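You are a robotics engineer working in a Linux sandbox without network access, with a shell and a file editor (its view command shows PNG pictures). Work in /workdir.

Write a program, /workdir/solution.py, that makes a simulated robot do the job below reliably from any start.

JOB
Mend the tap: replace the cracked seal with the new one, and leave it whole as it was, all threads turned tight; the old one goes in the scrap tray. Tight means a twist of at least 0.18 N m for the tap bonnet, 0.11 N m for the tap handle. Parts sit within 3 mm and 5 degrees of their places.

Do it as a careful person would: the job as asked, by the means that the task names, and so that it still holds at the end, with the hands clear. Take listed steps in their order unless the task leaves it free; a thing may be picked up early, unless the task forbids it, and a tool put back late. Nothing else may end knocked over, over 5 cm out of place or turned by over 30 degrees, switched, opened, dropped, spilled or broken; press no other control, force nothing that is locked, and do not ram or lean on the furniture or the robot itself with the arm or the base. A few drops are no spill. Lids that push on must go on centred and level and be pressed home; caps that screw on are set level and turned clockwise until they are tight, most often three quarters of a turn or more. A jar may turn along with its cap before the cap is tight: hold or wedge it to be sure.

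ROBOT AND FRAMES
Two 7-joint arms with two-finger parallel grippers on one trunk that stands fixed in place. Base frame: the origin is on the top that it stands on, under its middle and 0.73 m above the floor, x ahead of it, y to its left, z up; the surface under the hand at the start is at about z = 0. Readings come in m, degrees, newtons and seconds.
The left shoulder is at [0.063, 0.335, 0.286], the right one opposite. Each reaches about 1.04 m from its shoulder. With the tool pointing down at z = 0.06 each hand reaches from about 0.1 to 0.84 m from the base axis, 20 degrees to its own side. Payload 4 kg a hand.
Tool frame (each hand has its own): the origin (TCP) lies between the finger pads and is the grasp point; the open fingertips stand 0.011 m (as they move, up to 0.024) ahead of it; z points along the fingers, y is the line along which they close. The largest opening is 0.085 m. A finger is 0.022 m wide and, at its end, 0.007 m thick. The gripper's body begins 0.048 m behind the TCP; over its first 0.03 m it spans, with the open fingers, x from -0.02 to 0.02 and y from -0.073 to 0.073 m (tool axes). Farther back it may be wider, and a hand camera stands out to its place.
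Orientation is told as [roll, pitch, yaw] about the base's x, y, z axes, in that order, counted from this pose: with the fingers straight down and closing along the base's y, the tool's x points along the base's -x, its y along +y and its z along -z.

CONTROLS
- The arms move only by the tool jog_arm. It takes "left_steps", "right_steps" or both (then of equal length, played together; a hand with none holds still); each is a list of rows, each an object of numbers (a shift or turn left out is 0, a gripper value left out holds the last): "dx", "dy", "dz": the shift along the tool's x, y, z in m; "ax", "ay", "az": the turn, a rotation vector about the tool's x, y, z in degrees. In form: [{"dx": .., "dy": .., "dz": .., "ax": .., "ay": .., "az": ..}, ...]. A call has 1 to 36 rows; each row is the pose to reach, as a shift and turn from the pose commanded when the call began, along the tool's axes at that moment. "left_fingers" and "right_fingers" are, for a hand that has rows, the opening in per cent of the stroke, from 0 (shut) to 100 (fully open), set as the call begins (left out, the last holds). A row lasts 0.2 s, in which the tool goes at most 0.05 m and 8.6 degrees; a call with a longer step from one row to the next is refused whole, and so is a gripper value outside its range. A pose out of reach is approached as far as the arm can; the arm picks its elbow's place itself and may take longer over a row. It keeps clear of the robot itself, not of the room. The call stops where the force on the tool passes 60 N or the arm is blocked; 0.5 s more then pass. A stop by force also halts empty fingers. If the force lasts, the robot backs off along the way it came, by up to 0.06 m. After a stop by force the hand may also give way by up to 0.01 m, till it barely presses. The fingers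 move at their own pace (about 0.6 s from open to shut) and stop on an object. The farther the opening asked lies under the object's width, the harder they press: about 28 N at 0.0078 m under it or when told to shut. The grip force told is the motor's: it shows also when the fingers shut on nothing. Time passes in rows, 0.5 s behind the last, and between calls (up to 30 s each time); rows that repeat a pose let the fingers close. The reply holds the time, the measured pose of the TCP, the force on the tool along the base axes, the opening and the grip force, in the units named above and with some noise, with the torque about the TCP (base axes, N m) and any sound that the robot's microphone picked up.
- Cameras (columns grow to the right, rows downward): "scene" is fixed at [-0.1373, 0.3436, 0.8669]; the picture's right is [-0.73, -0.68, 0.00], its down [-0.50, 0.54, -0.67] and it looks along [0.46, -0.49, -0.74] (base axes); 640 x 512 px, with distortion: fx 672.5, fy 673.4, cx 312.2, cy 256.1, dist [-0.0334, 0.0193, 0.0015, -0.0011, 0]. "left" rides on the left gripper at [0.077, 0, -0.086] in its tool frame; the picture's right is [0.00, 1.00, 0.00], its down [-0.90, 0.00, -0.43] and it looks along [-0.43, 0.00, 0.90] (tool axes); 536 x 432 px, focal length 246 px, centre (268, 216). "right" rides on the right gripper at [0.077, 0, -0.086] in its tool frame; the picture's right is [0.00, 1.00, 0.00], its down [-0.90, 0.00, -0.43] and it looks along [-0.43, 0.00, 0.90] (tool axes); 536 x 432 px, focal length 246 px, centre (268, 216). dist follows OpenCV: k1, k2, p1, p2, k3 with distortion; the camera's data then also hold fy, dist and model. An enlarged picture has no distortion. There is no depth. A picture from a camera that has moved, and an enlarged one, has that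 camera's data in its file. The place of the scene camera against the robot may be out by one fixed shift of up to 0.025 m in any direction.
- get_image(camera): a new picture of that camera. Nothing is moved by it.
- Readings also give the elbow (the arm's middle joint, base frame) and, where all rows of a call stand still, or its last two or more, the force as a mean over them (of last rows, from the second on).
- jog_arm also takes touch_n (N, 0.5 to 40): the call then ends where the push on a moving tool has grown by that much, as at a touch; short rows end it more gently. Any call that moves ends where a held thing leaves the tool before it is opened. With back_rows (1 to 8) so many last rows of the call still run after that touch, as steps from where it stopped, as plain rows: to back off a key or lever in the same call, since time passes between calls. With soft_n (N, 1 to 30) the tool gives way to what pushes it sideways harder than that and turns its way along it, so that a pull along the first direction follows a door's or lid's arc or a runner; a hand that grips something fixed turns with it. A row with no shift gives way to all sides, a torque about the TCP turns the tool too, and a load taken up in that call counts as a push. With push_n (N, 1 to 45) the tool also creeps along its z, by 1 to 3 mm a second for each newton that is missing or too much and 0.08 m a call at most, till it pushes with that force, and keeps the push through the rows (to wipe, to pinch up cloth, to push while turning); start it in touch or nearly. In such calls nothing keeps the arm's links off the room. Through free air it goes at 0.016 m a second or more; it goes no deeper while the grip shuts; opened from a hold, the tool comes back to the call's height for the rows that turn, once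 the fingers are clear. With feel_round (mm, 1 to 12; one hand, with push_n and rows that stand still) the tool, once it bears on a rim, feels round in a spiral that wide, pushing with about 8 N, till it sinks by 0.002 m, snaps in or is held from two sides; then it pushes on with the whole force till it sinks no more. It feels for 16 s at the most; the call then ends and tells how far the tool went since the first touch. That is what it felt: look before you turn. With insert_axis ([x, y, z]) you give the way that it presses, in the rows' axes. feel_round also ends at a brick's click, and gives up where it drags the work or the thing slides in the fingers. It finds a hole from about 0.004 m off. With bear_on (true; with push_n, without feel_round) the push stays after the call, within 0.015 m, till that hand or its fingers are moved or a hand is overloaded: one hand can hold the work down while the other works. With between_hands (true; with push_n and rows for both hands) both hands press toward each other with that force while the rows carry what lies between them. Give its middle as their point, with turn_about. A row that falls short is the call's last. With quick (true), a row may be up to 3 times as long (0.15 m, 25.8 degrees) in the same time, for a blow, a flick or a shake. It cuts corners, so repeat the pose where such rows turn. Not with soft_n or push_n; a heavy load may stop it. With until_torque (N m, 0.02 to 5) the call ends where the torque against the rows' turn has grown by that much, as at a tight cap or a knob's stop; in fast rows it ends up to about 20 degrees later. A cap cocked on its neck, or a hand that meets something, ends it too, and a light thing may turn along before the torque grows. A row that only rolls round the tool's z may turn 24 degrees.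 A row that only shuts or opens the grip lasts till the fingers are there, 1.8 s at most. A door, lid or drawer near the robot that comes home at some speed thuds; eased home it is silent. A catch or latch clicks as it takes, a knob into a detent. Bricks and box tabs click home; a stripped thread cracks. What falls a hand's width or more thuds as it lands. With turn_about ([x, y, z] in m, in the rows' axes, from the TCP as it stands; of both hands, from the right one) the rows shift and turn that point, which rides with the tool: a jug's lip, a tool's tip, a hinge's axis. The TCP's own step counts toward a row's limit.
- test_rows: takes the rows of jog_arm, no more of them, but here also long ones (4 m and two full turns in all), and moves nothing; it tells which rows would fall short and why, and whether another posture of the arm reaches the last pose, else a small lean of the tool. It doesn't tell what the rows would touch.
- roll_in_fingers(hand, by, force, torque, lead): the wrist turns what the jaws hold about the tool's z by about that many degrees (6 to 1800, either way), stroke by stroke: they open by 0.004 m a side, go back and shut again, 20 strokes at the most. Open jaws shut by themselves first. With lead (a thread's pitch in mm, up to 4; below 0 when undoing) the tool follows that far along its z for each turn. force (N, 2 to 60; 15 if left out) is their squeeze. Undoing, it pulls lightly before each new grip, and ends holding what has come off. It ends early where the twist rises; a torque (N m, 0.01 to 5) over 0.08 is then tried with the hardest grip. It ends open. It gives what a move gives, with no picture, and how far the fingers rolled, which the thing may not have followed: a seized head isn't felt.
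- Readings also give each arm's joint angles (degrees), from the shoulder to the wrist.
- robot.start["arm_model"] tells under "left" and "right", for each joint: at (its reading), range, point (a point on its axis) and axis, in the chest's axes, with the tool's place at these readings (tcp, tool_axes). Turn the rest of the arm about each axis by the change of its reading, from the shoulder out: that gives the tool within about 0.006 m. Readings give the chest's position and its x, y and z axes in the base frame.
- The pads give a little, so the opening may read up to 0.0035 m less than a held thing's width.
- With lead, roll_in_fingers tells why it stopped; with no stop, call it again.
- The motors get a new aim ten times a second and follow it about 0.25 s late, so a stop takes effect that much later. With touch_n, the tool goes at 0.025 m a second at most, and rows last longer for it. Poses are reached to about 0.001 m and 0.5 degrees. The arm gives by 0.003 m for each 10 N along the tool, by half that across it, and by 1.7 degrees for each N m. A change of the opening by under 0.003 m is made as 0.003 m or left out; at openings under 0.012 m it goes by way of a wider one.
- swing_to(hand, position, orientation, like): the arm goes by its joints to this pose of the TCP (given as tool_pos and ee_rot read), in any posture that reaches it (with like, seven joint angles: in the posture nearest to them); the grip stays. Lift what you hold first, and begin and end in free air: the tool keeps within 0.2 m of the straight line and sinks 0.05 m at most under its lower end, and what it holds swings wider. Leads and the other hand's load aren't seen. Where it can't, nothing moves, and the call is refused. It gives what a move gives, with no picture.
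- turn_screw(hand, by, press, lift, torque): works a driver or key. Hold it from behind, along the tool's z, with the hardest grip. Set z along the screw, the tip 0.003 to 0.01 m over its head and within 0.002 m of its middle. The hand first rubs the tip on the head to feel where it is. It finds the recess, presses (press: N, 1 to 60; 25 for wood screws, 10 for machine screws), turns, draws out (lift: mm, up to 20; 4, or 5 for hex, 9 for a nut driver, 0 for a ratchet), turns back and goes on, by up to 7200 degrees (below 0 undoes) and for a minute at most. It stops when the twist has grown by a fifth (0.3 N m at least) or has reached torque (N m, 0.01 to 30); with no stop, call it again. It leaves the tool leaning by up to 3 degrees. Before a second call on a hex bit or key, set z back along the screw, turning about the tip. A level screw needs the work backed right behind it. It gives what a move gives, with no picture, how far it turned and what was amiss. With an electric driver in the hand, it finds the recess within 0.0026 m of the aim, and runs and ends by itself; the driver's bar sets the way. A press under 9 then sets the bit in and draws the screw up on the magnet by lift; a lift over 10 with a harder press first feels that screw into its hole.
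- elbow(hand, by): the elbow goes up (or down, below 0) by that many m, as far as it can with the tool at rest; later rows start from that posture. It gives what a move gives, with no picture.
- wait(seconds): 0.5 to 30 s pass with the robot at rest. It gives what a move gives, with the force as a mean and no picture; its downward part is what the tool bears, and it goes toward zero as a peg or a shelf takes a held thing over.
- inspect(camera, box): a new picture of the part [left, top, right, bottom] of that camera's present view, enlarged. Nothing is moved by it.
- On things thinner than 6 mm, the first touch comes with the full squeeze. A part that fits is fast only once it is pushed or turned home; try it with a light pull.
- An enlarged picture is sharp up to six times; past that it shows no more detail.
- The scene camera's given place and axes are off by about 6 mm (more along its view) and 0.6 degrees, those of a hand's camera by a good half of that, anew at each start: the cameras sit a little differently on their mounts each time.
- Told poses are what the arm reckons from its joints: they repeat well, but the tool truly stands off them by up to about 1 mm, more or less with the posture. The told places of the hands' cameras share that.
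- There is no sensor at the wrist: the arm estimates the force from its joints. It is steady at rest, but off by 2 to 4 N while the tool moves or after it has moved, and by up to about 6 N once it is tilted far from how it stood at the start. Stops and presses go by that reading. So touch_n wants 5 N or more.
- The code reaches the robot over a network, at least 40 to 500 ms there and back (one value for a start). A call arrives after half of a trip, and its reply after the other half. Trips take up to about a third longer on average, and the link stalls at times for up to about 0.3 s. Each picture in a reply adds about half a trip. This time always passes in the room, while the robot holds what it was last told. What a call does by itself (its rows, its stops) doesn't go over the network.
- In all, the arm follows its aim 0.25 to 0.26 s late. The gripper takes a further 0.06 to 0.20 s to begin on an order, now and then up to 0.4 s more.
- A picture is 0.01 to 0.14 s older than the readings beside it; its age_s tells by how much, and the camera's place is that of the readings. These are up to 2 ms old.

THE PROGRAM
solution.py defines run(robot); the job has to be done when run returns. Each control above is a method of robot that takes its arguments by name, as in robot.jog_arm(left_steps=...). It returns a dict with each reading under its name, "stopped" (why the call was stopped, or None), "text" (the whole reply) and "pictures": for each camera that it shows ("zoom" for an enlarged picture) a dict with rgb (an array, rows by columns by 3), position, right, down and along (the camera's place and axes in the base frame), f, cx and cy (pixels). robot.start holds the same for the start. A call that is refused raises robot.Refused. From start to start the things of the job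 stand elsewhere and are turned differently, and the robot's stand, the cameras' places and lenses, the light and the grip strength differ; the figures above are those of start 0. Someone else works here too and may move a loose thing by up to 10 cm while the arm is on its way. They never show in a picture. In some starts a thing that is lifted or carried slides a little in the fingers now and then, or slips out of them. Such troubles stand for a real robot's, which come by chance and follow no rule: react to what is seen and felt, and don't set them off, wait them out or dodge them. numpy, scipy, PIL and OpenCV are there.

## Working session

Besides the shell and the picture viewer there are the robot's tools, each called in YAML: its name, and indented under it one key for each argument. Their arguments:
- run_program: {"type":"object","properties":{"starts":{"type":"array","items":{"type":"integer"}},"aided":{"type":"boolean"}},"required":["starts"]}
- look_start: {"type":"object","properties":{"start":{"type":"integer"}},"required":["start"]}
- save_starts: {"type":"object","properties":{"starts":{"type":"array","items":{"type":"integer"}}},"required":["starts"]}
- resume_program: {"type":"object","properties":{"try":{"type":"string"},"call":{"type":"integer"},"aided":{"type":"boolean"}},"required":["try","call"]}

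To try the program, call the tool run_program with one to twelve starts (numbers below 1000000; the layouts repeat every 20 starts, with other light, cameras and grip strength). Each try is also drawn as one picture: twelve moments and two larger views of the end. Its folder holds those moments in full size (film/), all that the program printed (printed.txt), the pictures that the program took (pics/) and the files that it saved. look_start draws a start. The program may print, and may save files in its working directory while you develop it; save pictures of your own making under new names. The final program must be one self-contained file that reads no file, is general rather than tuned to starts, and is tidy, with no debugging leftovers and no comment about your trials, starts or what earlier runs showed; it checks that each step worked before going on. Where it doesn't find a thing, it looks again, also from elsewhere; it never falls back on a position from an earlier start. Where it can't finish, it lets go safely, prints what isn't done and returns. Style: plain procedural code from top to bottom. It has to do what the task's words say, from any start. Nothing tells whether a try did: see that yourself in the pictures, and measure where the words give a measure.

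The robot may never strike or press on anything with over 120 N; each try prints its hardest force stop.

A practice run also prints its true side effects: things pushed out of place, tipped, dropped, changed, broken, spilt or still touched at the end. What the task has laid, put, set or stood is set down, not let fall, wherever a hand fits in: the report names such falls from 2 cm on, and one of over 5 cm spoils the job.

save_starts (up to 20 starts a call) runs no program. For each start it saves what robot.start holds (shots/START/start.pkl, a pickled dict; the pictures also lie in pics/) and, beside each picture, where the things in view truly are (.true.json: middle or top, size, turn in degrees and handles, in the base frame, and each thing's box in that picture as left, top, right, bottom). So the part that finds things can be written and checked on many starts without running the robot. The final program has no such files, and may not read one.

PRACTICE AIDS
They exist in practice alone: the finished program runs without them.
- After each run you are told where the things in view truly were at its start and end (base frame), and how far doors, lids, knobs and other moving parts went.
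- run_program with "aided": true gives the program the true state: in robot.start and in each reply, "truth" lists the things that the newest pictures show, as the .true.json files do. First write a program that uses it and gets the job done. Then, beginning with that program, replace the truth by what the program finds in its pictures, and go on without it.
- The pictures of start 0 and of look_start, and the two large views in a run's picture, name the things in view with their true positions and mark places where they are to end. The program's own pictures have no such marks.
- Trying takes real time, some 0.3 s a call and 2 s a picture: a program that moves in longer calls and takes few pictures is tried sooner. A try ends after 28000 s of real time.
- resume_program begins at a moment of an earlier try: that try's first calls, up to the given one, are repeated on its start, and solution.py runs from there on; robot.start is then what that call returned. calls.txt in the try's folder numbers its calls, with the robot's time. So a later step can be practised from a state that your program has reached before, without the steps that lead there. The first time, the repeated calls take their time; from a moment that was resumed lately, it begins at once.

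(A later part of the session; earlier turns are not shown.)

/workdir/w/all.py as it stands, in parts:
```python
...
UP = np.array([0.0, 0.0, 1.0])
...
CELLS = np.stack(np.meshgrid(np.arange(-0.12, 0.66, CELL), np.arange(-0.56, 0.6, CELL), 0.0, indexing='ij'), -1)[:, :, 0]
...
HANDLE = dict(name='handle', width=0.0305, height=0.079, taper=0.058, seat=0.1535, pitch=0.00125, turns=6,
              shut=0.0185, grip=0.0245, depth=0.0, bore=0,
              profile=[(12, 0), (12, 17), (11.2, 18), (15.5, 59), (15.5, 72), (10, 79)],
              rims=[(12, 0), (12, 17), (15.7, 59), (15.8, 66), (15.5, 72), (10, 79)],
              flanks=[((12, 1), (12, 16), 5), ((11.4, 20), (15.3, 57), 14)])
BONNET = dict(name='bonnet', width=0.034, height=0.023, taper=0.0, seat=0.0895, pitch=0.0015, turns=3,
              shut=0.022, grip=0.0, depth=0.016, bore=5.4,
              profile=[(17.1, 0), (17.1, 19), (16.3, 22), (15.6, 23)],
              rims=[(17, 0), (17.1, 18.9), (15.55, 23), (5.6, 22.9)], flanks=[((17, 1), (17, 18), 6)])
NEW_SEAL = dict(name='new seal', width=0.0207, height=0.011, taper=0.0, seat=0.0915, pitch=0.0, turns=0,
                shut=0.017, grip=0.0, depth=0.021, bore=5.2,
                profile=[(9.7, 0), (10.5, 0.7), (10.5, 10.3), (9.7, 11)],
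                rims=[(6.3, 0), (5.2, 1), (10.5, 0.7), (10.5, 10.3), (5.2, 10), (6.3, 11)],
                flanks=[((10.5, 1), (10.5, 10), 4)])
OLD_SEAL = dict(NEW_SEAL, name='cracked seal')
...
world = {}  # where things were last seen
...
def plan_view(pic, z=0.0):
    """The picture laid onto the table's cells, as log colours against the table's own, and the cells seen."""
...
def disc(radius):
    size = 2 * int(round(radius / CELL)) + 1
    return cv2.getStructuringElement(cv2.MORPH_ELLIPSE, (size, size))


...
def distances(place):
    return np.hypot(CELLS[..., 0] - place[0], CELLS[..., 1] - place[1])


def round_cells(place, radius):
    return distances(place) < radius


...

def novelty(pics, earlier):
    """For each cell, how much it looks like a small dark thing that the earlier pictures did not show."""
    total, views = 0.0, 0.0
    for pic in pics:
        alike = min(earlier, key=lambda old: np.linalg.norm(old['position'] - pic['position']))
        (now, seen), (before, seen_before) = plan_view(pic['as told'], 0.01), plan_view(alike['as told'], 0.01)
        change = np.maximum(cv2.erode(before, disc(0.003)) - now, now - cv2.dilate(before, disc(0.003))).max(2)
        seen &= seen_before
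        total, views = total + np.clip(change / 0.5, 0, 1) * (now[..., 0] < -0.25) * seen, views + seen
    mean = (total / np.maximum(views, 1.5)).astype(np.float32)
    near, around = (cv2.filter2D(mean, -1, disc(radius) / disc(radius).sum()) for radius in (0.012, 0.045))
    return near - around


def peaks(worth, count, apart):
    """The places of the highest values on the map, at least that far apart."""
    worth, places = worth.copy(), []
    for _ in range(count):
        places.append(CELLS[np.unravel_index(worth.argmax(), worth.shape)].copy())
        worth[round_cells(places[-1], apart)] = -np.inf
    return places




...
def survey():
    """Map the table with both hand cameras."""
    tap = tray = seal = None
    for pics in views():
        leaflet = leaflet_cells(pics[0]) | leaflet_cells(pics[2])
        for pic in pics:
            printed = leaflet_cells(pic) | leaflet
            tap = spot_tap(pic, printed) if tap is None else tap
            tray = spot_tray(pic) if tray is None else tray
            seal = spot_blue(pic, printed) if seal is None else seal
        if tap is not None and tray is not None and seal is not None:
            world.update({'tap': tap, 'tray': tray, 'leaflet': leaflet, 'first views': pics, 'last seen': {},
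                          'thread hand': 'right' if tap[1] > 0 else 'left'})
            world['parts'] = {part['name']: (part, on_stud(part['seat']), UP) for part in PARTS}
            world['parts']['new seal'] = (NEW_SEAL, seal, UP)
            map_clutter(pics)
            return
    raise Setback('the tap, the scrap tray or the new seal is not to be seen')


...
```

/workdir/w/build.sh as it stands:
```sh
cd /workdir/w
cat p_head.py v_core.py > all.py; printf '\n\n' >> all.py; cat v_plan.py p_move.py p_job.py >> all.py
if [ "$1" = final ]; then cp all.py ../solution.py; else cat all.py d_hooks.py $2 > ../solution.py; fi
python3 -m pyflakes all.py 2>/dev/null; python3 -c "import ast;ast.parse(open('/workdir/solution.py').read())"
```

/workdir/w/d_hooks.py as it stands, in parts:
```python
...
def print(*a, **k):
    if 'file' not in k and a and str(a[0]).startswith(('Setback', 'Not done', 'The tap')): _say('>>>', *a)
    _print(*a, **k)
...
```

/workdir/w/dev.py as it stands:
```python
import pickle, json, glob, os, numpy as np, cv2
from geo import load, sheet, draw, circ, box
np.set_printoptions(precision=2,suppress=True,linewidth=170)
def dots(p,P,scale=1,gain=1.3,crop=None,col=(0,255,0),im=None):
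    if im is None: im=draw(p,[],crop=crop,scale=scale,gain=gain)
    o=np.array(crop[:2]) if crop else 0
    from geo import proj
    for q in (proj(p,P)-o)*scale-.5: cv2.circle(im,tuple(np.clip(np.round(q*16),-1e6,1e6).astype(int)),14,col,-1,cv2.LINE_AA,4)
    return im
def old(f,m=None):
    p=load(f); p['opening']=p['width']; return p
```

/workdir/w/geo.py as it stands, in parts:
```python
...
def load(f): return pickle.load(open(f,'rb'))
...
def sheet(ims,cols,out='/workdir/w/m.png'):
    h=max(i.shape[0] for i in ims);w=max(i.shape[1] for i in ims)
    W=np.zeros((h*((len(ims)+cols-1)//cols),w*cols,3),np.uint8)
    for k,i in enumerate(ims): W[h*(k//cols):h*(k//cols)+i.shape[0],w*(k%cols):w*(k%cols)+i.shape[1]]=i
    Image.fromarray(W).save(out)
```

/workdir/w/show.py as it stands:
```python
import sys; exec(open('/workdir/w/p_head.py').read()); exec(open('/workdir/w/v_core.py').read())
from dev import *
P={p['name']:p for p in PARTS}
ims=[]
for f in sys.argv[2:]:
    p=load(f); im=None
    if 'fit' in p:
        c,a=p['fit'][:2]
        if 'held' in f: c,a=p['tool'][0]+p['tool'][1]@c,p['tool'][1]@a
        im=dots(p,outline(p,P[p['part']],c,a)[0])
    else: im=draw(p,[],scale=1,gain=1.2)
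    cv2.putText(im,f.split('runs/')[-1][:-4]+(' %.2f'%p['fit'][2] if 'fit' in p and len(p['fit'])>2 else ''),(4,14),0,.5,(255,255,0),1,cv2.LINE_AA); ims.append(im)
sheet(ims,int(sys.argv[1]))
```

```bash
cd /workdir/runs; grep -v "jog" 021_start28/log.txt | cut -c1-220 | awk '!/  test/' | head -90
```

```text
   3.5 #3 wide 001_wide_right
   6.5 #5 wide 002_wide_left
   9.2 #7 wide 003_wide_right
  11.7 #9 wide 004_wide_left
  11.7 #9 survey [0.174, 0.028, 0.003] [0.086, -0.179, 1.061] [0.07, 0.216, 0.006]
  16.8 #11 plan left [270.0, 28.0, 270.0] [0.0, 0.0, 0.0] cost 2.0
  20.0 #13 wide 005_wide_left
  20.0 #14 cal match 0.93 [3.3, 2.1, -5.7, -6.0, 0.6, 2.7] 006_cal
  25.6 #16 plan right [270.0, 28.0, 270.0] [0.0, 0.0, 0.0] cost 2.0
  30.4 #18 wide 007_wide_right
  30.4 #19 cal match 0.88 [4.7, 0.5, -5.0, 3.6, 1.8, -1.6] 008_cal
  30.4 #20 plan right [174.0, 28.0, 270.0] [0.0, 0.0, 0.0] cost 0.0
  34.2 #22 tap right [169.5, 30.3] 0.1 009_tap_right
  34.2 #22 unscrew ['handle']
  34.2 #23 plan right [169.0, 30.0, 178.0] [0.0, 0.0, 30.0] cost 0.6
 185.3 #79 put_aside ['right', 'right']
 185.3 #79 peaks [([170.0, 184.0], 0.36), ([220.0, 184.0], 0.35), ([270.0, 184.0], 0.33), ([354.0, 92.0], 0.32), ([366.0, 0.0], 0.31), ([194.0, 228.0], 0.31)]
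 185.3 #80 plan right [171.0, 184.0, 63.0] [0.0, 0.0, 0.0] cost 0.0
 189.0 #82 held handle match 0.80 [0.1, 0.1, 24.4] [-1.2, -0.1] was [0.8, 0.0, 23.9] [0.0, 0.1] err ([0.3, 0.0, -0.0], 'tilt', 1) 010_held_handle
 198.0 #87 see handle match 0.91 [169.9, 184.3, 39.5] [0.0, 0.0, 1.0] moved [-0.1, 0.3, 0.0] err ([-0.1, 0.3, -0.5], 'tilt', 0) 011_see_handle
 198.0 #87 unscrew ['bonnet']
 198.0 #88 plan right [170.0, 30.0, 106.0] [0.0, 0.0, 30.0] cost 4.4
 277.8 #117 put_aside ['right', 'right']
 277.8 #117 peaks [([270.0, 184.0], 0.33), ([356.0, 88.0], 0.32), ([366.0, 0.0], 0.31), ([318.0, 170.0], 0.31), ([386.0, 46.0], 0.29), ([358.0, 138.0], 0.29)]
 277.8 #118 plan right [271.0, 183.0, 28.0] [0.0, 0.1, -30.0] cost 0.3
 282.5 #120 held bonnet match 0.71 [0.6, 0.4, 16.8] [-0.9, 0.7] was [1.1, 0.0, 16.0] [0.1, 0.2] err ([-0.0, 0.4, -0.1], 'tilt', 0) 012_held_bonnet
 284.4 #122 held bonnet match 0.75 [0.0, 0.3, 17.8] [-0.1, 0.2] was [0.6, 0.4, 16.8] [-0.9, 0.7] err ([0.5, 0.0, -0.9], 'tilt', 1) 013_held_bonnet
 286.7 #124 held bonnet match 0.74 [0.5, 0.5, 16.9] [-1.0, 0.5] was [0.0, 0.3, 17.8] [-0.1, 0.2] err ([0.5, 0.4, 0.3], 'tilt', 0) 014_held_bonnet
 295.3 #129 see bonnet match 0.82 [269.7, 183.8, 11.5] [0.01, -0.0, 1.0] moved [-0.3, -0.2, 0.0] err ([-0.3, -0.2, -0.5], 'tilt', 0) 015_see_bonnet
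 295.3 #129 scrap_old_seal []
 295.3 #129 pick_up ['cracked seal']
 303.0 #131 plan left [169.0, 30.0, 112.0] [0.0, 0.0, 0.0] cost 0.7
 307.8 #133 see cracked seal match 0.80 [170.0, 29.9, 91.5] [0.01, -0.0, 1.0] moved [0.5, -0.4, 0.0] err ([0.0, -0.1, -0.5], 'tilt', 0) 016_see_cracked_seal
 312.6 #136 see cracked seal match 0.67 [169.6, 29.7, 91.7] [0.01, -0.0, 1.0] moved [-0.4, -0.1, 0.2] err ([-0.4, -0.3, -0.3], 'tilt', 0) 017_see_cracked_seal
 320.0 #141 held cracked seal match 0.85 [0.5, -0.1, 19.9] [0.3, -0.5] was [0.3, 0.0, 21.0] [-0.4, -0.4] err ([-0.8, -0.5, 0.7], 'tilt', 0) 018_held_cracked_seal
 320.0 #142 plan left [86.0, -179.0, 29.0] [0.0, 0.3, 0.0] cost 0.4
 324.3 #144 held cracked seal match 0.80 [0.3, -0.2, 19.5] [0.3, -0.4] was [0.5, -0.1, 19.9] [0.3, -0.5] err ([-0.9, -0.1, 0.9], 'tilt', 0) 019_held_cracked_seal
 326.2 #146 wide 020_wide_left
 326.2 #146 in_tray True [85.7, -178.6, 9.5]
 336.1 #150 see cracked seal match 0.89 [86.4, -178.4, 9.6] [0.0, -0.0, 1.0] moved [0.6, 0.3, 0.1] err ([0.4, -0.4, -0.4], 'tilt', 0) 021_see_cracked_seal
 336.1 #151 wide 022_wide_left
 336.1 #151 in_tray True [86.4, -178.4, 9.6]
 336.1 #151 fit_new_seal []
 336.1 #151 put_on_stud ['new seal']
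 336.1 #151 pick_up ['new seal']
 343.2 #153 plan right [70.0, 216.0, 27.0] [0.0, 0.0, 45.0] cost 1.0
 351.3 #155 see new seal match 1.00 [64.3, 218.5, 5.5] [0.0, -0.0, 1.0] moved [-6.2, 2.6, -0.0] err ([-0.7, -0.5, -0.5], 'tilt', 0) 023_see_new_seal
 356.2 #158 see new seal match 0.94 [64.1, 218.5, 5.6] [0.0, 0.0, 1.0] moved [-0.2, -0.0, 0.1] err ([-0.9, -0.5, -0.4], 'tilt', 0) 024_see_new_seal
 362.4 #163 held new seal match 0.77 [-1.3, 0.7, 22.3] [-0.0, -0.4] was [0.0, -0.0, 21.1] [-0.1, -0.1] err ([-0.2, 1.1, -2.2], 'tilt', 0) 025_held_new_seal
 362.4 #164 plan right [169.0, 29.0, 114.0] [0.0, -0.0, 0.0] cost 0.6
 367.0 #166 held new seal match 0.85 [-1.7, 0.8, 21.9] [0.3, -0.6] was [-1.3, 0.7, 22.3] [-0.0, -0.4] err ([1.1, 0.5, -2.4], 'tilt', 1) 026_held_new_seal
 376.2 #170 check_seated ['right', 'new seal']
 379.0 #173 stud new seal match 0.77 over seat [-0.9, 0.4, 0.6] err ([-0.8, 0.1, 0.1], 'tilt', 0) 027_stud_new_seal
 379.0 #174 plan right [170.0, 30.0, 106.0] [0.0, 0.0, 30.0] cost 4.4
 379.0 #174 put_on_stud ['bonnet']
 379.0 #174 pick_up ['bonnet']
 379.0 #175 plan right [270.0, 184.0, 28.0] [0.0, 0.0, -30.0] cost 0.3
 384.0 #177 see bonnet match 0.00 [269.7, 183.8, 11.5] [0.01, -0.0, 1.0] moved [0.0, 0.0, 0.0] err ([54.7, -47.2, -0.5], 'tilt', 0) 028_see_bonnet
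 384.0 #177 >>> Setback: the bonnet is not where it should be.
 384.0 #177 free_the_hand []
 388.2 #178 look_for ['bonnet']
 392.3 #180 wide 029_wide_right
 396.9 #182 wide 030_wide_left
 399.6 #184 wide 031_wide_right
 402.1 #186 wide 032_wide_left
 402.1 #186 peaks [([190.0, 186.0], 0.47), ([154.0, 230.0], 0.26), ([150.0, -12.0], 0.22), ([152.0, 62.0], 0.21)]
 402.1 #186 identify ['bonnet']
 406.6 #188 plan right [190.0, 186.0, 130.0] [0.0, 0.0, 0.0] cost 0.0
 411.0 #190 see bonnet match 0.31 [185.2, 177.3, 17.1] [-0.49, -0.87, -0.0] moved [-4.8, -8.7, 5.6] err ([-29.8, -53.7, 5.1], 'tilt', 0) 033_see_bonnet
 411.0 #190 see bonnet match 0.39 [184.5, 177.9, 16.7] [-0.45, -0.89, -0.08] moved [-0.7, 0.6, -0.4] err ([-30.5, -53.1, 4.7], 'tilt', 0) 034_see_bonnet
 411.0 #190 identify ['bonnet']
 411.0 #191 plan right [154.0, 230.0, 130.0] [0.0, 0.0, 0.0] cost 0.2
 415.1 #193 see bonnet match 0.24 [179.4, 204.5, 17.1] [0.0, -1.0, -0.0] moved [25.4, -25.5, 5.6] err ([-35.6, -26.5, 5.1], 'tilt', 0) 035_see_bonnet
 415.1 #193 see bonnet match 0.24 [180.5, 204.5, 14.9] [-0.0, -1.0, -0.04] moved [1.2, -0.0, -2.2] err ([-34.5, -26.5, 2.9], 'tilt', 0) 036_see_bonnet
 415.1 #193 identify ['bonnet']
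 425.8 #201 plan left [150.0, -12.0, 130.0] [0.0, 0.0, 45.0] cost 3.9
 430.9 #203 see bonnet match 0.30 [163.2, -31.5, 17.1] [-0.0, -1.0, -0.0] moved [13.2, -19.5, 5.6] err ([-51.8, -262.5, 5.1], 'tilt', 0) 037_see_bonnet
 430.9 #203 see bonnet match 0.61 [163.1, -30.8, 17.0] [-0.0, -0.99, -0.12] moved [-0.1, 0.7, -0.1] err ([-51.9, -261.8, 5.0], 'tilt', 0) 038_see_bonnet
 437.7 #205 plan right [170.0, 30.0, 106.0] [0.0, 0.0, 30.0] cost 4.4
 437.7 #205 put_on_stud ['bonnet']
 437.7 #205 pick_up ['bonnet']
 437.7 #206 plan left [163.0, -34.0, 33.0] [0.0, -10.0, 90.0] cost 62.4
 444.1 #208 see bonnet match 0.29 [167.2, -36.6, 17.0] [-0.01, -0.99, -0.12] moved [4.1, -5.8, -0.0] err ([-47.8, -267.6, 5.0], 'tilt', 0) 039_see_bonnet
 444.1 #208 >>> Setback: the bonnet is not where it should be.
 444.1 #208 free_the_hand []
 448.1 #209 look_for ['bonnet']
 453.2 #211 wide 040_wide_left
 457.8 #213 wide 041_wide_right
 460.5 #215 wide 042_wide_left
 463.1 #217 wide 043_wide_right
```

```bash
cd /workdir/w; python3 show.py 3 ../runs/021_start28/0{29,30,31,32}_wide*.pkl ../runs/021_start28/033*.pkl ../runs/021_start28/038*.pkl
```

```text
(no output)
```

View /workdir/w/m.png

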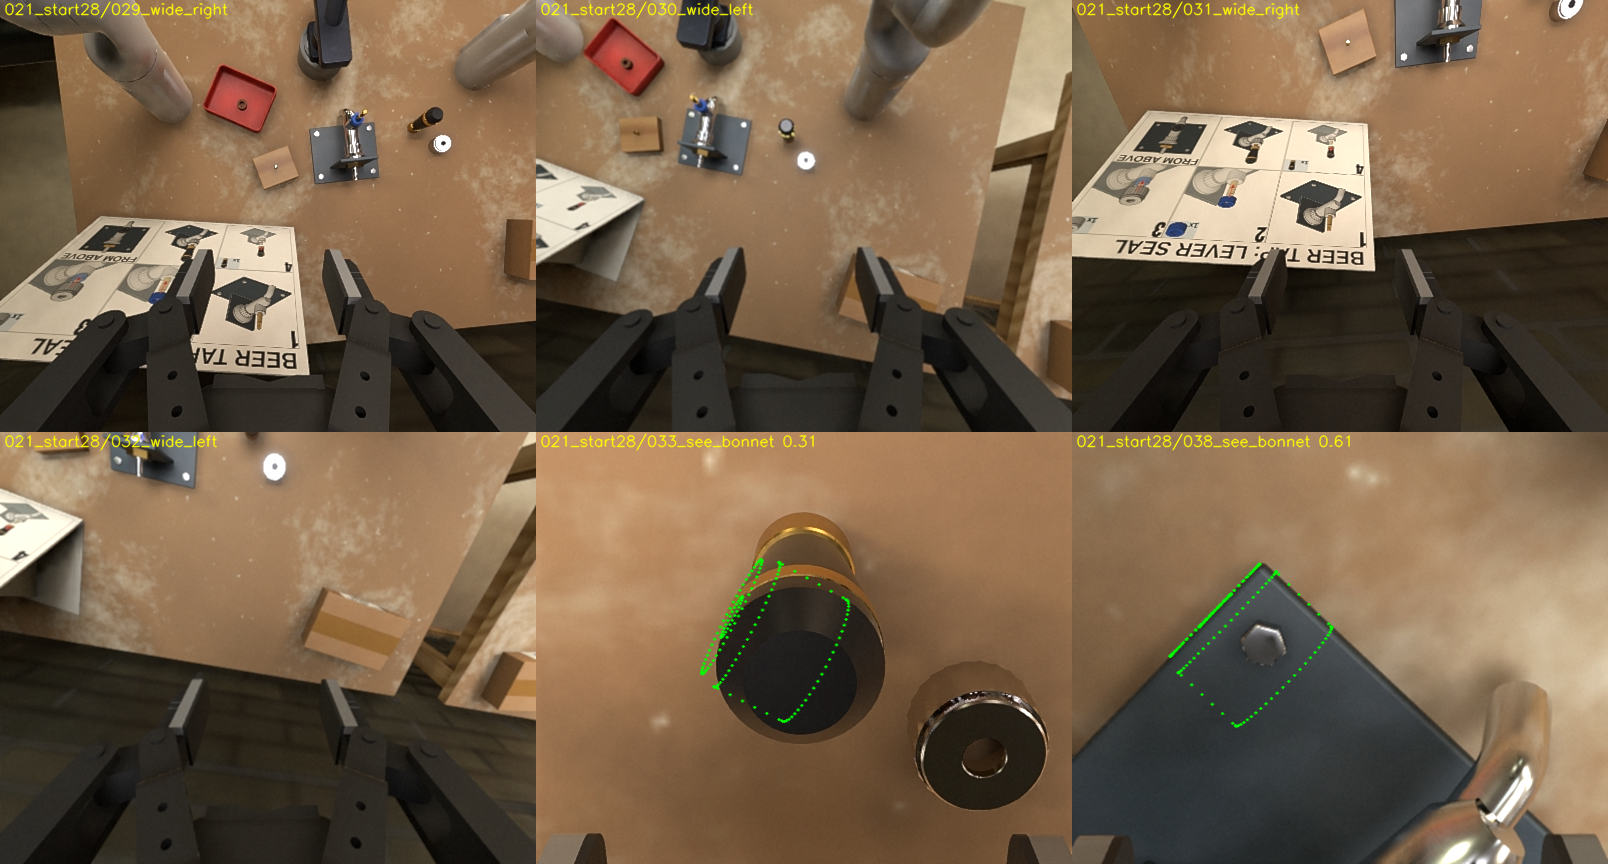

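View /workdir/runs/021_start14/film.png

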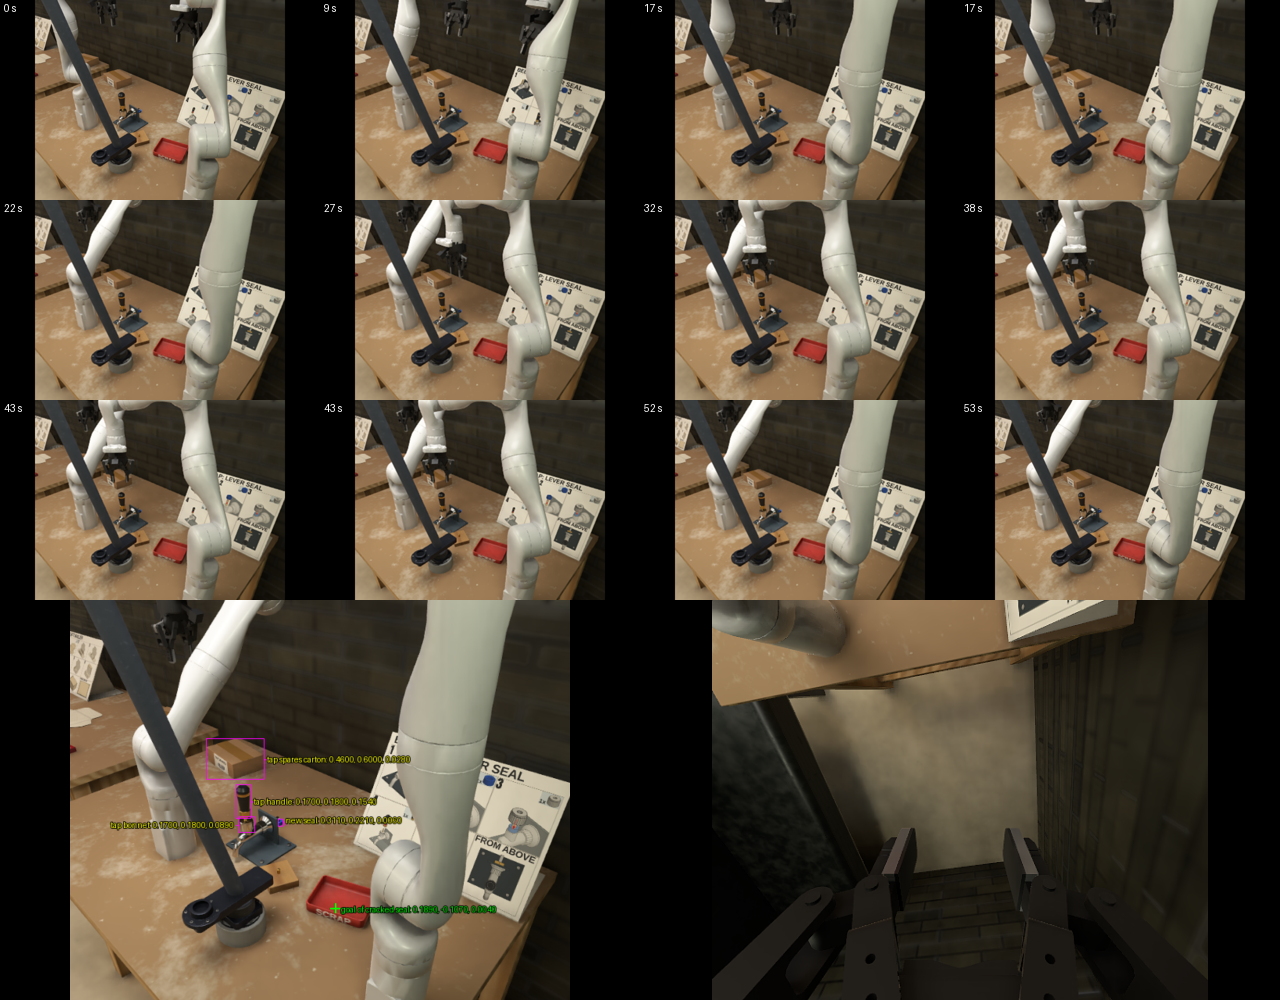

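```bash
cd /workdir/runs; head -c 1500 021_start14/calls.txt; ls 021_start14 | head -30; python3 - <<'EOF'
import pickle
s=pickle.load(open('/workdir/shots/0/start.pkl','rb'))
import json
print(json.dumps(s['arm_model'])[:2500])
EOF
```

```text
1 1.1 s wait
2 3.6 s jog_arm
3 3.6 s get_image
4 8.9 s jog_arm
5 9.0 s get_image
6 10.7 s jog_arm
7 10.8 s get_image
8 12.3 s jog_arm
9 12.4 s get_image
10 16.6 s jog_arm
11 16.7 s test_rows
12 18.7 s jog_arm
13 18.8 s get_image
14 18.8 s inspect
15 22.4 s jog_arm
16 22.5 s test_rows
17 27.3 s jog_arm
18 27.3 s get_image
19 27.4 s inspect
20 28.1 s test_rows
21 28.1 s test_rows
22 28.2 s test_rows
23 28.3 s test_rows
24 28.4 s test_rows
25 28.5 s test_rows
26 28.6 s test_rows
27 28.7 s test_rows
28 28.8 s test_rows
29 28.9 s test_rows
30 29.0 s test_rows
31 29.1 s test_rows
32 29.2 s test_rows
33 29.3 s test_rows
34 29.4 s test_rows
35 29.4 s test_rows
36 29.5 s test_rows
37 31.5 s jog_arm
38 31.6 s inspect
39 31.9 s test_rows
40 32.0 s test_rows
41 32.1 s test_rows
42 32.2 s test_rows
43 32.3 s test_rows
44 32.4 s test_rows
45 32.5 s test_rows
46 32.6 s test_rows
47 32.7 s test_rows
48 32.8 s test_rows
49 32.9 s test_rows
50 33.0 s test_rows
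51 33.1 s test_rows
52 33.8 s jog_arm
53 34.1 s test_rows
54 34.2 s test_rows
55 34.3 s test_rows
56 34.4 s test_rows
57 34.6 s test_rows
58 34.7 s test_rows
59 34.8 s test_rows
60 34.9 s test_rows
61 35.0 s test_rows
62 35.1 s test_rows
63 35.1 s test_rows
64 35.3 s test_rows
65 35.4 s test_rows
66 36.1 s jog_arm
67 36.4 s test_rows
68 36.5 s test_rows
69 36.6 s test_rows
70 36.7 s test_rows
71 36.8 s test_rows
72 36.9 s test_rows
73 37.0 s test_rows
74 37.1 s test_rows
75 37.2 s test_rows
76 37.3 s test_rows
77 37.4 s test_rows
78 37.5001_wide_right.pkl
002_wide_left.pkl
003_wide_right.pkl
004_wide_left.pkl
005_wide_left.pkl
006_cal.pkl
007_wide_right.pkl
008_cal.pkl
009_tap_right.pkl
calls.txt
film
film.png
log.txt
pics
printed.txt
solution.py
world.pkl
{"left": {"at": [29.2, 1.42, -0.93, 77.17, 0.19, 101.21, 149.94], "range": [[-175.0, 175.0], [-126.0, 126.0], [-175.0, 175.0], [2.0, 145.0], [-175.0, 175.0], [-117.0, 117.0], [-175.0, 175.0]], "point": [[0.06, 0.33, -0.1283], [0.0626, 0.3347, 0.0], [0.0703, 0.3377, 0.2104], [0.0716, 0.3297, 0.4207], [0.2451, 0.2216, 0.4619], [0.3349, 0.1693, 0.4828], [0.3355, 0.1693, 0.3154]], "axis": [[0.0, 0.0, -1.0], [0.4878, 0.8729, 0.0], [0.0216, -0.0121, 0.9997], [0.502, 0.8649, -0.0004], [0.8478, -0.492, 0.1978], [0.5014, 0.8652, 0.0028], [0.0045, 0.0007, -1.0]], "slides": [false, false, false, false, false, false, false], "tcp": [0.3362, 0.1694, 0.1733], "tool_axes": [[-1.0, 0.0006, -0.0045], [0.0006, 1.0, 0.0007], [0.0045, 0.0007, -1.0]]}, "right": {"at": [35.33, 8.19, -1.0, 76.27, 0.12, 95.49, 143.68], "range": [[-175.0, 175.0], [-126.0, 126.0], [-175.0, 175.0], [2.0, 145.0], [-175.0, 175.0], [-117.0, 117.0], [-175.0, 175.0]], "point": [[0.06, -0.33, -0.1283], [0.0631, -0.3344, 0.0], [0.0912, -0.3223, 0.2083], [0.1119, -0.2998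, 0.4165], [0.2753, -0.1718, 0.4367], [0.3602, -0.1092, 0.4469], [0.3602, -0.109, 0.2794]], "axis": [[0.0, 0.0, 1.0], [-0.5783, 0.8158, 0.0], [-0.1162, -0.0824, -0.9898], [-0.5923, 0.8057, 0.0025], [-0.8021, -0.5893, -0.0966], [-0.5921, 0.8059, 0.0003], [-0.0006, -0.0008, 1.0]], "slides": [false, false, false, false, false, false, false], "tcp": [0.3603, -0.1089, 0.1374], "tool_axes": [[-1.0, 0.0002, -0.0006], [0.0002, 1.0, 0.0008], [0.0006, 0.0008, -1.0]]}}
```

```bash
cd /workdir/w; python3 - <<'EOF'
from dev import *
for f in sorted(glob.glob('../runs/021_start28/0[12]*.pkl')):
    p=load(f)
    t={x['name']:np.round(np.array(x.get('centre',[0,0,0]))*1000).tolist() for x in p['truth'] or []}
    print(f[-30:], t.get('tap bonnet'), t.get('tap handle'))
EOF
sed -n '/^ 336.1 #151 pick_up/,/^ 384.0 #177 >>>/p' ../runs/021_start28/log.txt | grep jog | cut -c1-130; ls ../runs/021_start28/film
```

```text
21_start28/010_held_handle.pkl [170.0, 30.0, 89.0] [171.0, 184.0, 78.0]
021_start28/011_see_handle.pkl [170.0, 30.0, 89.0] [170.0, 184.0, 40.0]
21_start28/012_held_bonnet.pkl [271.0, 183.0, 50.0] [170.0, 184.0, 40.0]
21_start28/013_held_bonnet.pkl [270.0, 183.0, 52.0] [170.0, 184.0, 40.0]
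21_start28/014_held_bonnet.pkl [269.0, 184.0, 52.0] [170.0, 184.0, 40.0]
021_start28/015_see_bonnet.pkl [270.0, 184.0, 12.0] [170.0, 184.0, 40.0]
art28/016_see_cracked_seal.pkl [270.0, 184.0, 12.0] [170.0, 184.0, 40.0]
art28/017_see_cracked_seal.pkl [270.0, 184.0, 12.0] [170.0, 184.0, 40.0]
rt28/018_held_cracked_seal.pkl [270.0, 184.0, 12.0] [170.0, 184.0, 40.0]
rt28/019_held_cracked_seal.pkl [270.0, 184.0, 12.0] [170.0, 184.0, 40.0]
/021_start28/020_wide_left.pkl [270.0, 184.0, 12.0] [170.0, 184.0, 40.0]
art28/021_see_cracked_seal.pkl [270.0, 184.0, 12.0] [170.0, 184.0, 40.0]
/021_start28/022_wide_left.pkl [270.0, 184.0, 12.0] [170.0, 184.0, 40.0]
1_start28/023_see_new_seal.pkl [270.0, 184.0, 12.0] [170.0, 184.0, 40.0]
1_start28/024_see_new_seal.pkl [270.0, 184.0, 12.0] [170.0, 184.0, 40.0]
_start28/025_held_new_seal.pkl [270.0, 184.0, 12.0] [170.0, 184.0, 40.0]
_start28/026_held_new_seal.pkl [270.0, 184.0, 12.0] [170.0, 184.0, 40.0]
_start28/027_stud_new_seal.pkl [270.0, 184.0, 12.0] [170.0, 184.0, 40.0]
021_start28/028_see_bonnet.pkl [215.0, 231.0, 12.0] [170.0, 184.0, 40.0]
021_start28/029_wide_right.pkl [215.0, 231.0, 12.0] [170.0, 184.0, 40.0]
 336.1 #152   jog l travel 22 [279.1, 550.9, 418.6] [0.3, -0.1, 100.2] F [-0.1, -0.6, -0.3] Tz 0.06 w 33.1 0.0 el 0.7  
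 343.2 #154   jog r travel 24 [70.1, 215.6, 74.8] [-0.1, 0.2, 45.0] F [0.1, 0.0, -0.3] Tz -0.03 w 34.0 0.0 el 0.54  
 351.3 #156   jog r pick_up 2 [63.7, 218.5, 75.2] [-0.1, -0.3, 45.0] F [-0.5, -0.1, 0.3] Tz 0.04 w 34.0 0.0 el 0.54  
 353.3 #157   jog r feel_to 10 [63.6, 218.8, 26.7] [-0.1, -0.3, 45.0] F [0.6, 0.2, 3.1] Tz -0.02 w 34.0 0.0 el 0.52  
 356.2 #159   jog r pick_up 2 [63.9, 218.8, 26.9] [-0.1, -0.3, 45.0] F [0.7, 0.2, 3.1] Tz -0.02 w 34.0 0.1 el 0.52  
 358.1 #160   jog r feel_to 1 [64.0, 218.8, 26.8] [-0.1, 0.2, 44.9] F [0.2, 0.3, 3.2] Tz -0.05 w 34.0 0.1 el 0.52  
 359.1 #161   jog r set_finge 1 [63.9, 218.8, 26.7] [0.0, 0.2, 45.0] F [-0.1, 0.1, 3.3] Tz -0.06 w 19.3 7.8 el 0.52  
 360.6 #162   jog r feel_to 4 [64.4, 218.7, 47.2] [0.0, 0.2, 45.0] F [-0.7, -0.4, 0.9] Tz -0.04 w 19.3 6.9 el 0.53  
 362.4 #165   jog r travel 12 [169.5, 28.6, 166.5] [0.1, 0.1, 0.1] F [-0.1, 0.7, 1.2] Tz 0.08 w 19.3 7.1 el 0.67  
 367.0 #167   jog r bring_ove 2 [169.4, 28.9, 166.5] [0.1, 0.1, 0.1] F [-0.1, 0.8, 1.3] Tz 0.09 w 19.3 7.4 el 0.67  
 368.9 #168   jog r feel_to 19 [169.1, 29.2, 136.0] [0.1, 0.1, 0.2] F [1.5, 1.0, 2.7] Tz 0.01 w 20.9 11.9 el 0.66 stopped in row 1
 372.2 #169   jog r feel_to 8 [169.1, 29.3, 113.8] [0.0, 0.3, 0.1] F [4.1, 3.0, 4.6] Tz 0.07 w 20.9 12.3 el 0.65  
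 374.7 #170   jog r set_finge 1 [168.1, 28.7, 113.1] [0.0, 0.3, -0.4] F [2.6, 2.6, 2.8] Tz 0.06 w 33.1 0.1 el 0.65  
 376.2 #171   jog r check_sea 3 [167.9, 28.7, 168.1] [-0.1, 0.5, -0.4] F [1.8, -0.3, 0.2] Tz -0.06 w 33.1 0.1 el 0.67  
 377.7 #172   jog r check_sea 2 [167.9, 28.6, 167.8] [-0.1, 0.5, -0.4] F [1.8, -0.2, 0.2] Tz -0.06 w 33.1 0.1 el 0.67  
 379.0 #176   jog r travel 10 [268.6, 184.4, 77.0] [0.0, 0.0, -29.7] F [1.1, 1.6, 1.4] Tz 0.01 w 47.2 0.0 el 0.56  
00_0s.png
01_26s.png
02_62s.png
03_90s.png
04_122s.png
05_155s.png
06_207s.png
07_262s.png
08_325s.png
09_407s.png
10_540s.png
11_647s.png
```

```bash
cd /workdir/w; python3 - <<'EOF'
import re
s=open('v_plan.py').read()
a=s.index('def novelty'); b=s.index('def peaks')
s=s[:a]+'''def behind_parts(pic, parts):
    """The cells that these parts (part, centre, axis) hide in a picture."""
    cells = np.zeros(CELLS.shape[:2], bool)
    for part, centre, axis in parts:
        for k in np.linspace(-0.4, 0.4, 5):
            ray = centre + k * part['height'] * axis - pic['position']
            stretch = (0.01 - pic['position'][2]) / ray[2]
            cells |= round_cells(pic['position'] + stretch * ray, stretch * part['width'] / 2 + 0.005)
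    return cells


def novelty(pics, earlier, known):
    """For each cell, how much it looks like a small thing that is neither in the earlier pictures nor a known part."""
    total, views = 0.0, 0.0
    for pic in pics:
        alike = min(earlier, key=lambda old: np.linalg.norm(old['position'] - pic['position']))
        (now, seen), (before, seen_before) = plan_view(pic['as told'], 0.01), plan_view(alike['as told'], 0.01)
        change = np.maximum(cv2.erode(before, disc(0.002)) - now, now - cv2.dilate(before, disc(0.002))).max(2)
        seen &= seen_before & ~behind_parts(pic, known)
        total, views = total + np.clip(change / 0.4, 0, 1) * seen, views + seen
    mean = (total / np.maximum(views, 1.5)).astype(np.float32)
    near, around = (cv2.filter2D(mean, -1, disc(radius) / disc(radius).sum()) for radius in (0.012, 0.045))
    return near - around


'''+s[b:]
open('v_plan.py','w').write(s)
EOF
sh build.sh; cat > t14.py <<'EOF'
import sys; exec(open('/workdir/w/all.py').read())
from dev import *
d=sys.argv[1]; W=load(d+'/world.pkl'); ims=[]
P={'tap handle':HANDLE,'tap bonnet':BONNET,'new seal':NEW_SEAL,'cracked seal':OLD_SEAL}
for first in sys.argv[3:]:
    pics=[load(glob.glob(d+'/%03d_wide*'%(int(first)+k))[0]) for k in range(4)]
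    truth={t['name']:np.array(t['centre']) for p in pics for t in p['truth'] if t['name'] in P}
    known=[(P[n],c,UP) for n,c in truth.items() if n!=sys.argv[2]]+list(W['parts'].values())
    w=novelty(pics,W['first views'],known)
    print(_f if 0 else [(np.round(p[:2]*1000).tolist(), round(float(w[distances(p)<0.001].max()),2)) for p in peaks(w,5,0.03)], truth.get(sys.argv[2]))
    ims.append(np.repeat(np.clip(w*500,0,255).astype(np.uint8)[...,None],3,2))
sheet(ims,2)
EOF
ls ../runs/021_start28/*wide*; python3 t14.py ../runs/021_start28 "tap bonnet" 29 40
```

```text
../runs/021_start28/001_wide_right.pkl
../runs/021_start28/002_wide_left.pkl
../runs/021_start28/003_wide_right.pkl
../runs/021_start28/004_wide_left.pkl
../runs/021_start28/005_wide_left.pkl
../runs/021_start28/007_wide_right.pkl
../runs/021_start28/020_wide_left.pkl
../runs/021_start28/022_wide_left.pkl
../runs/021_start28/029_wide_right.pkl
../runs/021_start28/030_wide_left.pkl
../runs/021_start28/031_wide_right.pkl
../runs/021_start28/032_wide_left.pkl
../runs/021_start28/040_wide_left.pkl
../runs/021_start28/041_wide_right.pkl
../runs/021_start28/042_wide_left.pkl
../runs/021_start28/043_wide_right.pkl
../runs/021_start28/047_wide_left.pkl
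../runs/021_start28/048_wide_right.pkl
../runs/021_start28/049_wide_left.pkl
../runs/021_start28/050_wide_right.pkl
../runs/021_start28/054_wide_left.pkl
../runs/021_start28/055_wide_right.pkl
../runs/021_start28/056_wide_left.pkl
../runs/021_start28/057_wide_right.pkl
../runs/021_start28/068_wide_left.pkl
../runs/021_start28/069_wide_right.pkl
../runs/021_start28/070_wide_left.pkl
../runs/021_start28/071_wide_right.pkl
[([222.0, 232.0], 0.62), ([198.0, 180.0], 0.42), ([-84.0, -516.0], 0.38), ([-120.0, 412.0], 0.36), ([-70.0, 430.0], 0.35)] [0.21 0.23 0.01]
[([222.0, 234.0], 0.62), ([198.0, 184.0], 0.42), ([-88.0, 430.0], 0.39), ([-92.0, 460.0], 0.38), ([110.0, -174.0], 0.27)] [0.21 0.23 0.01]
```

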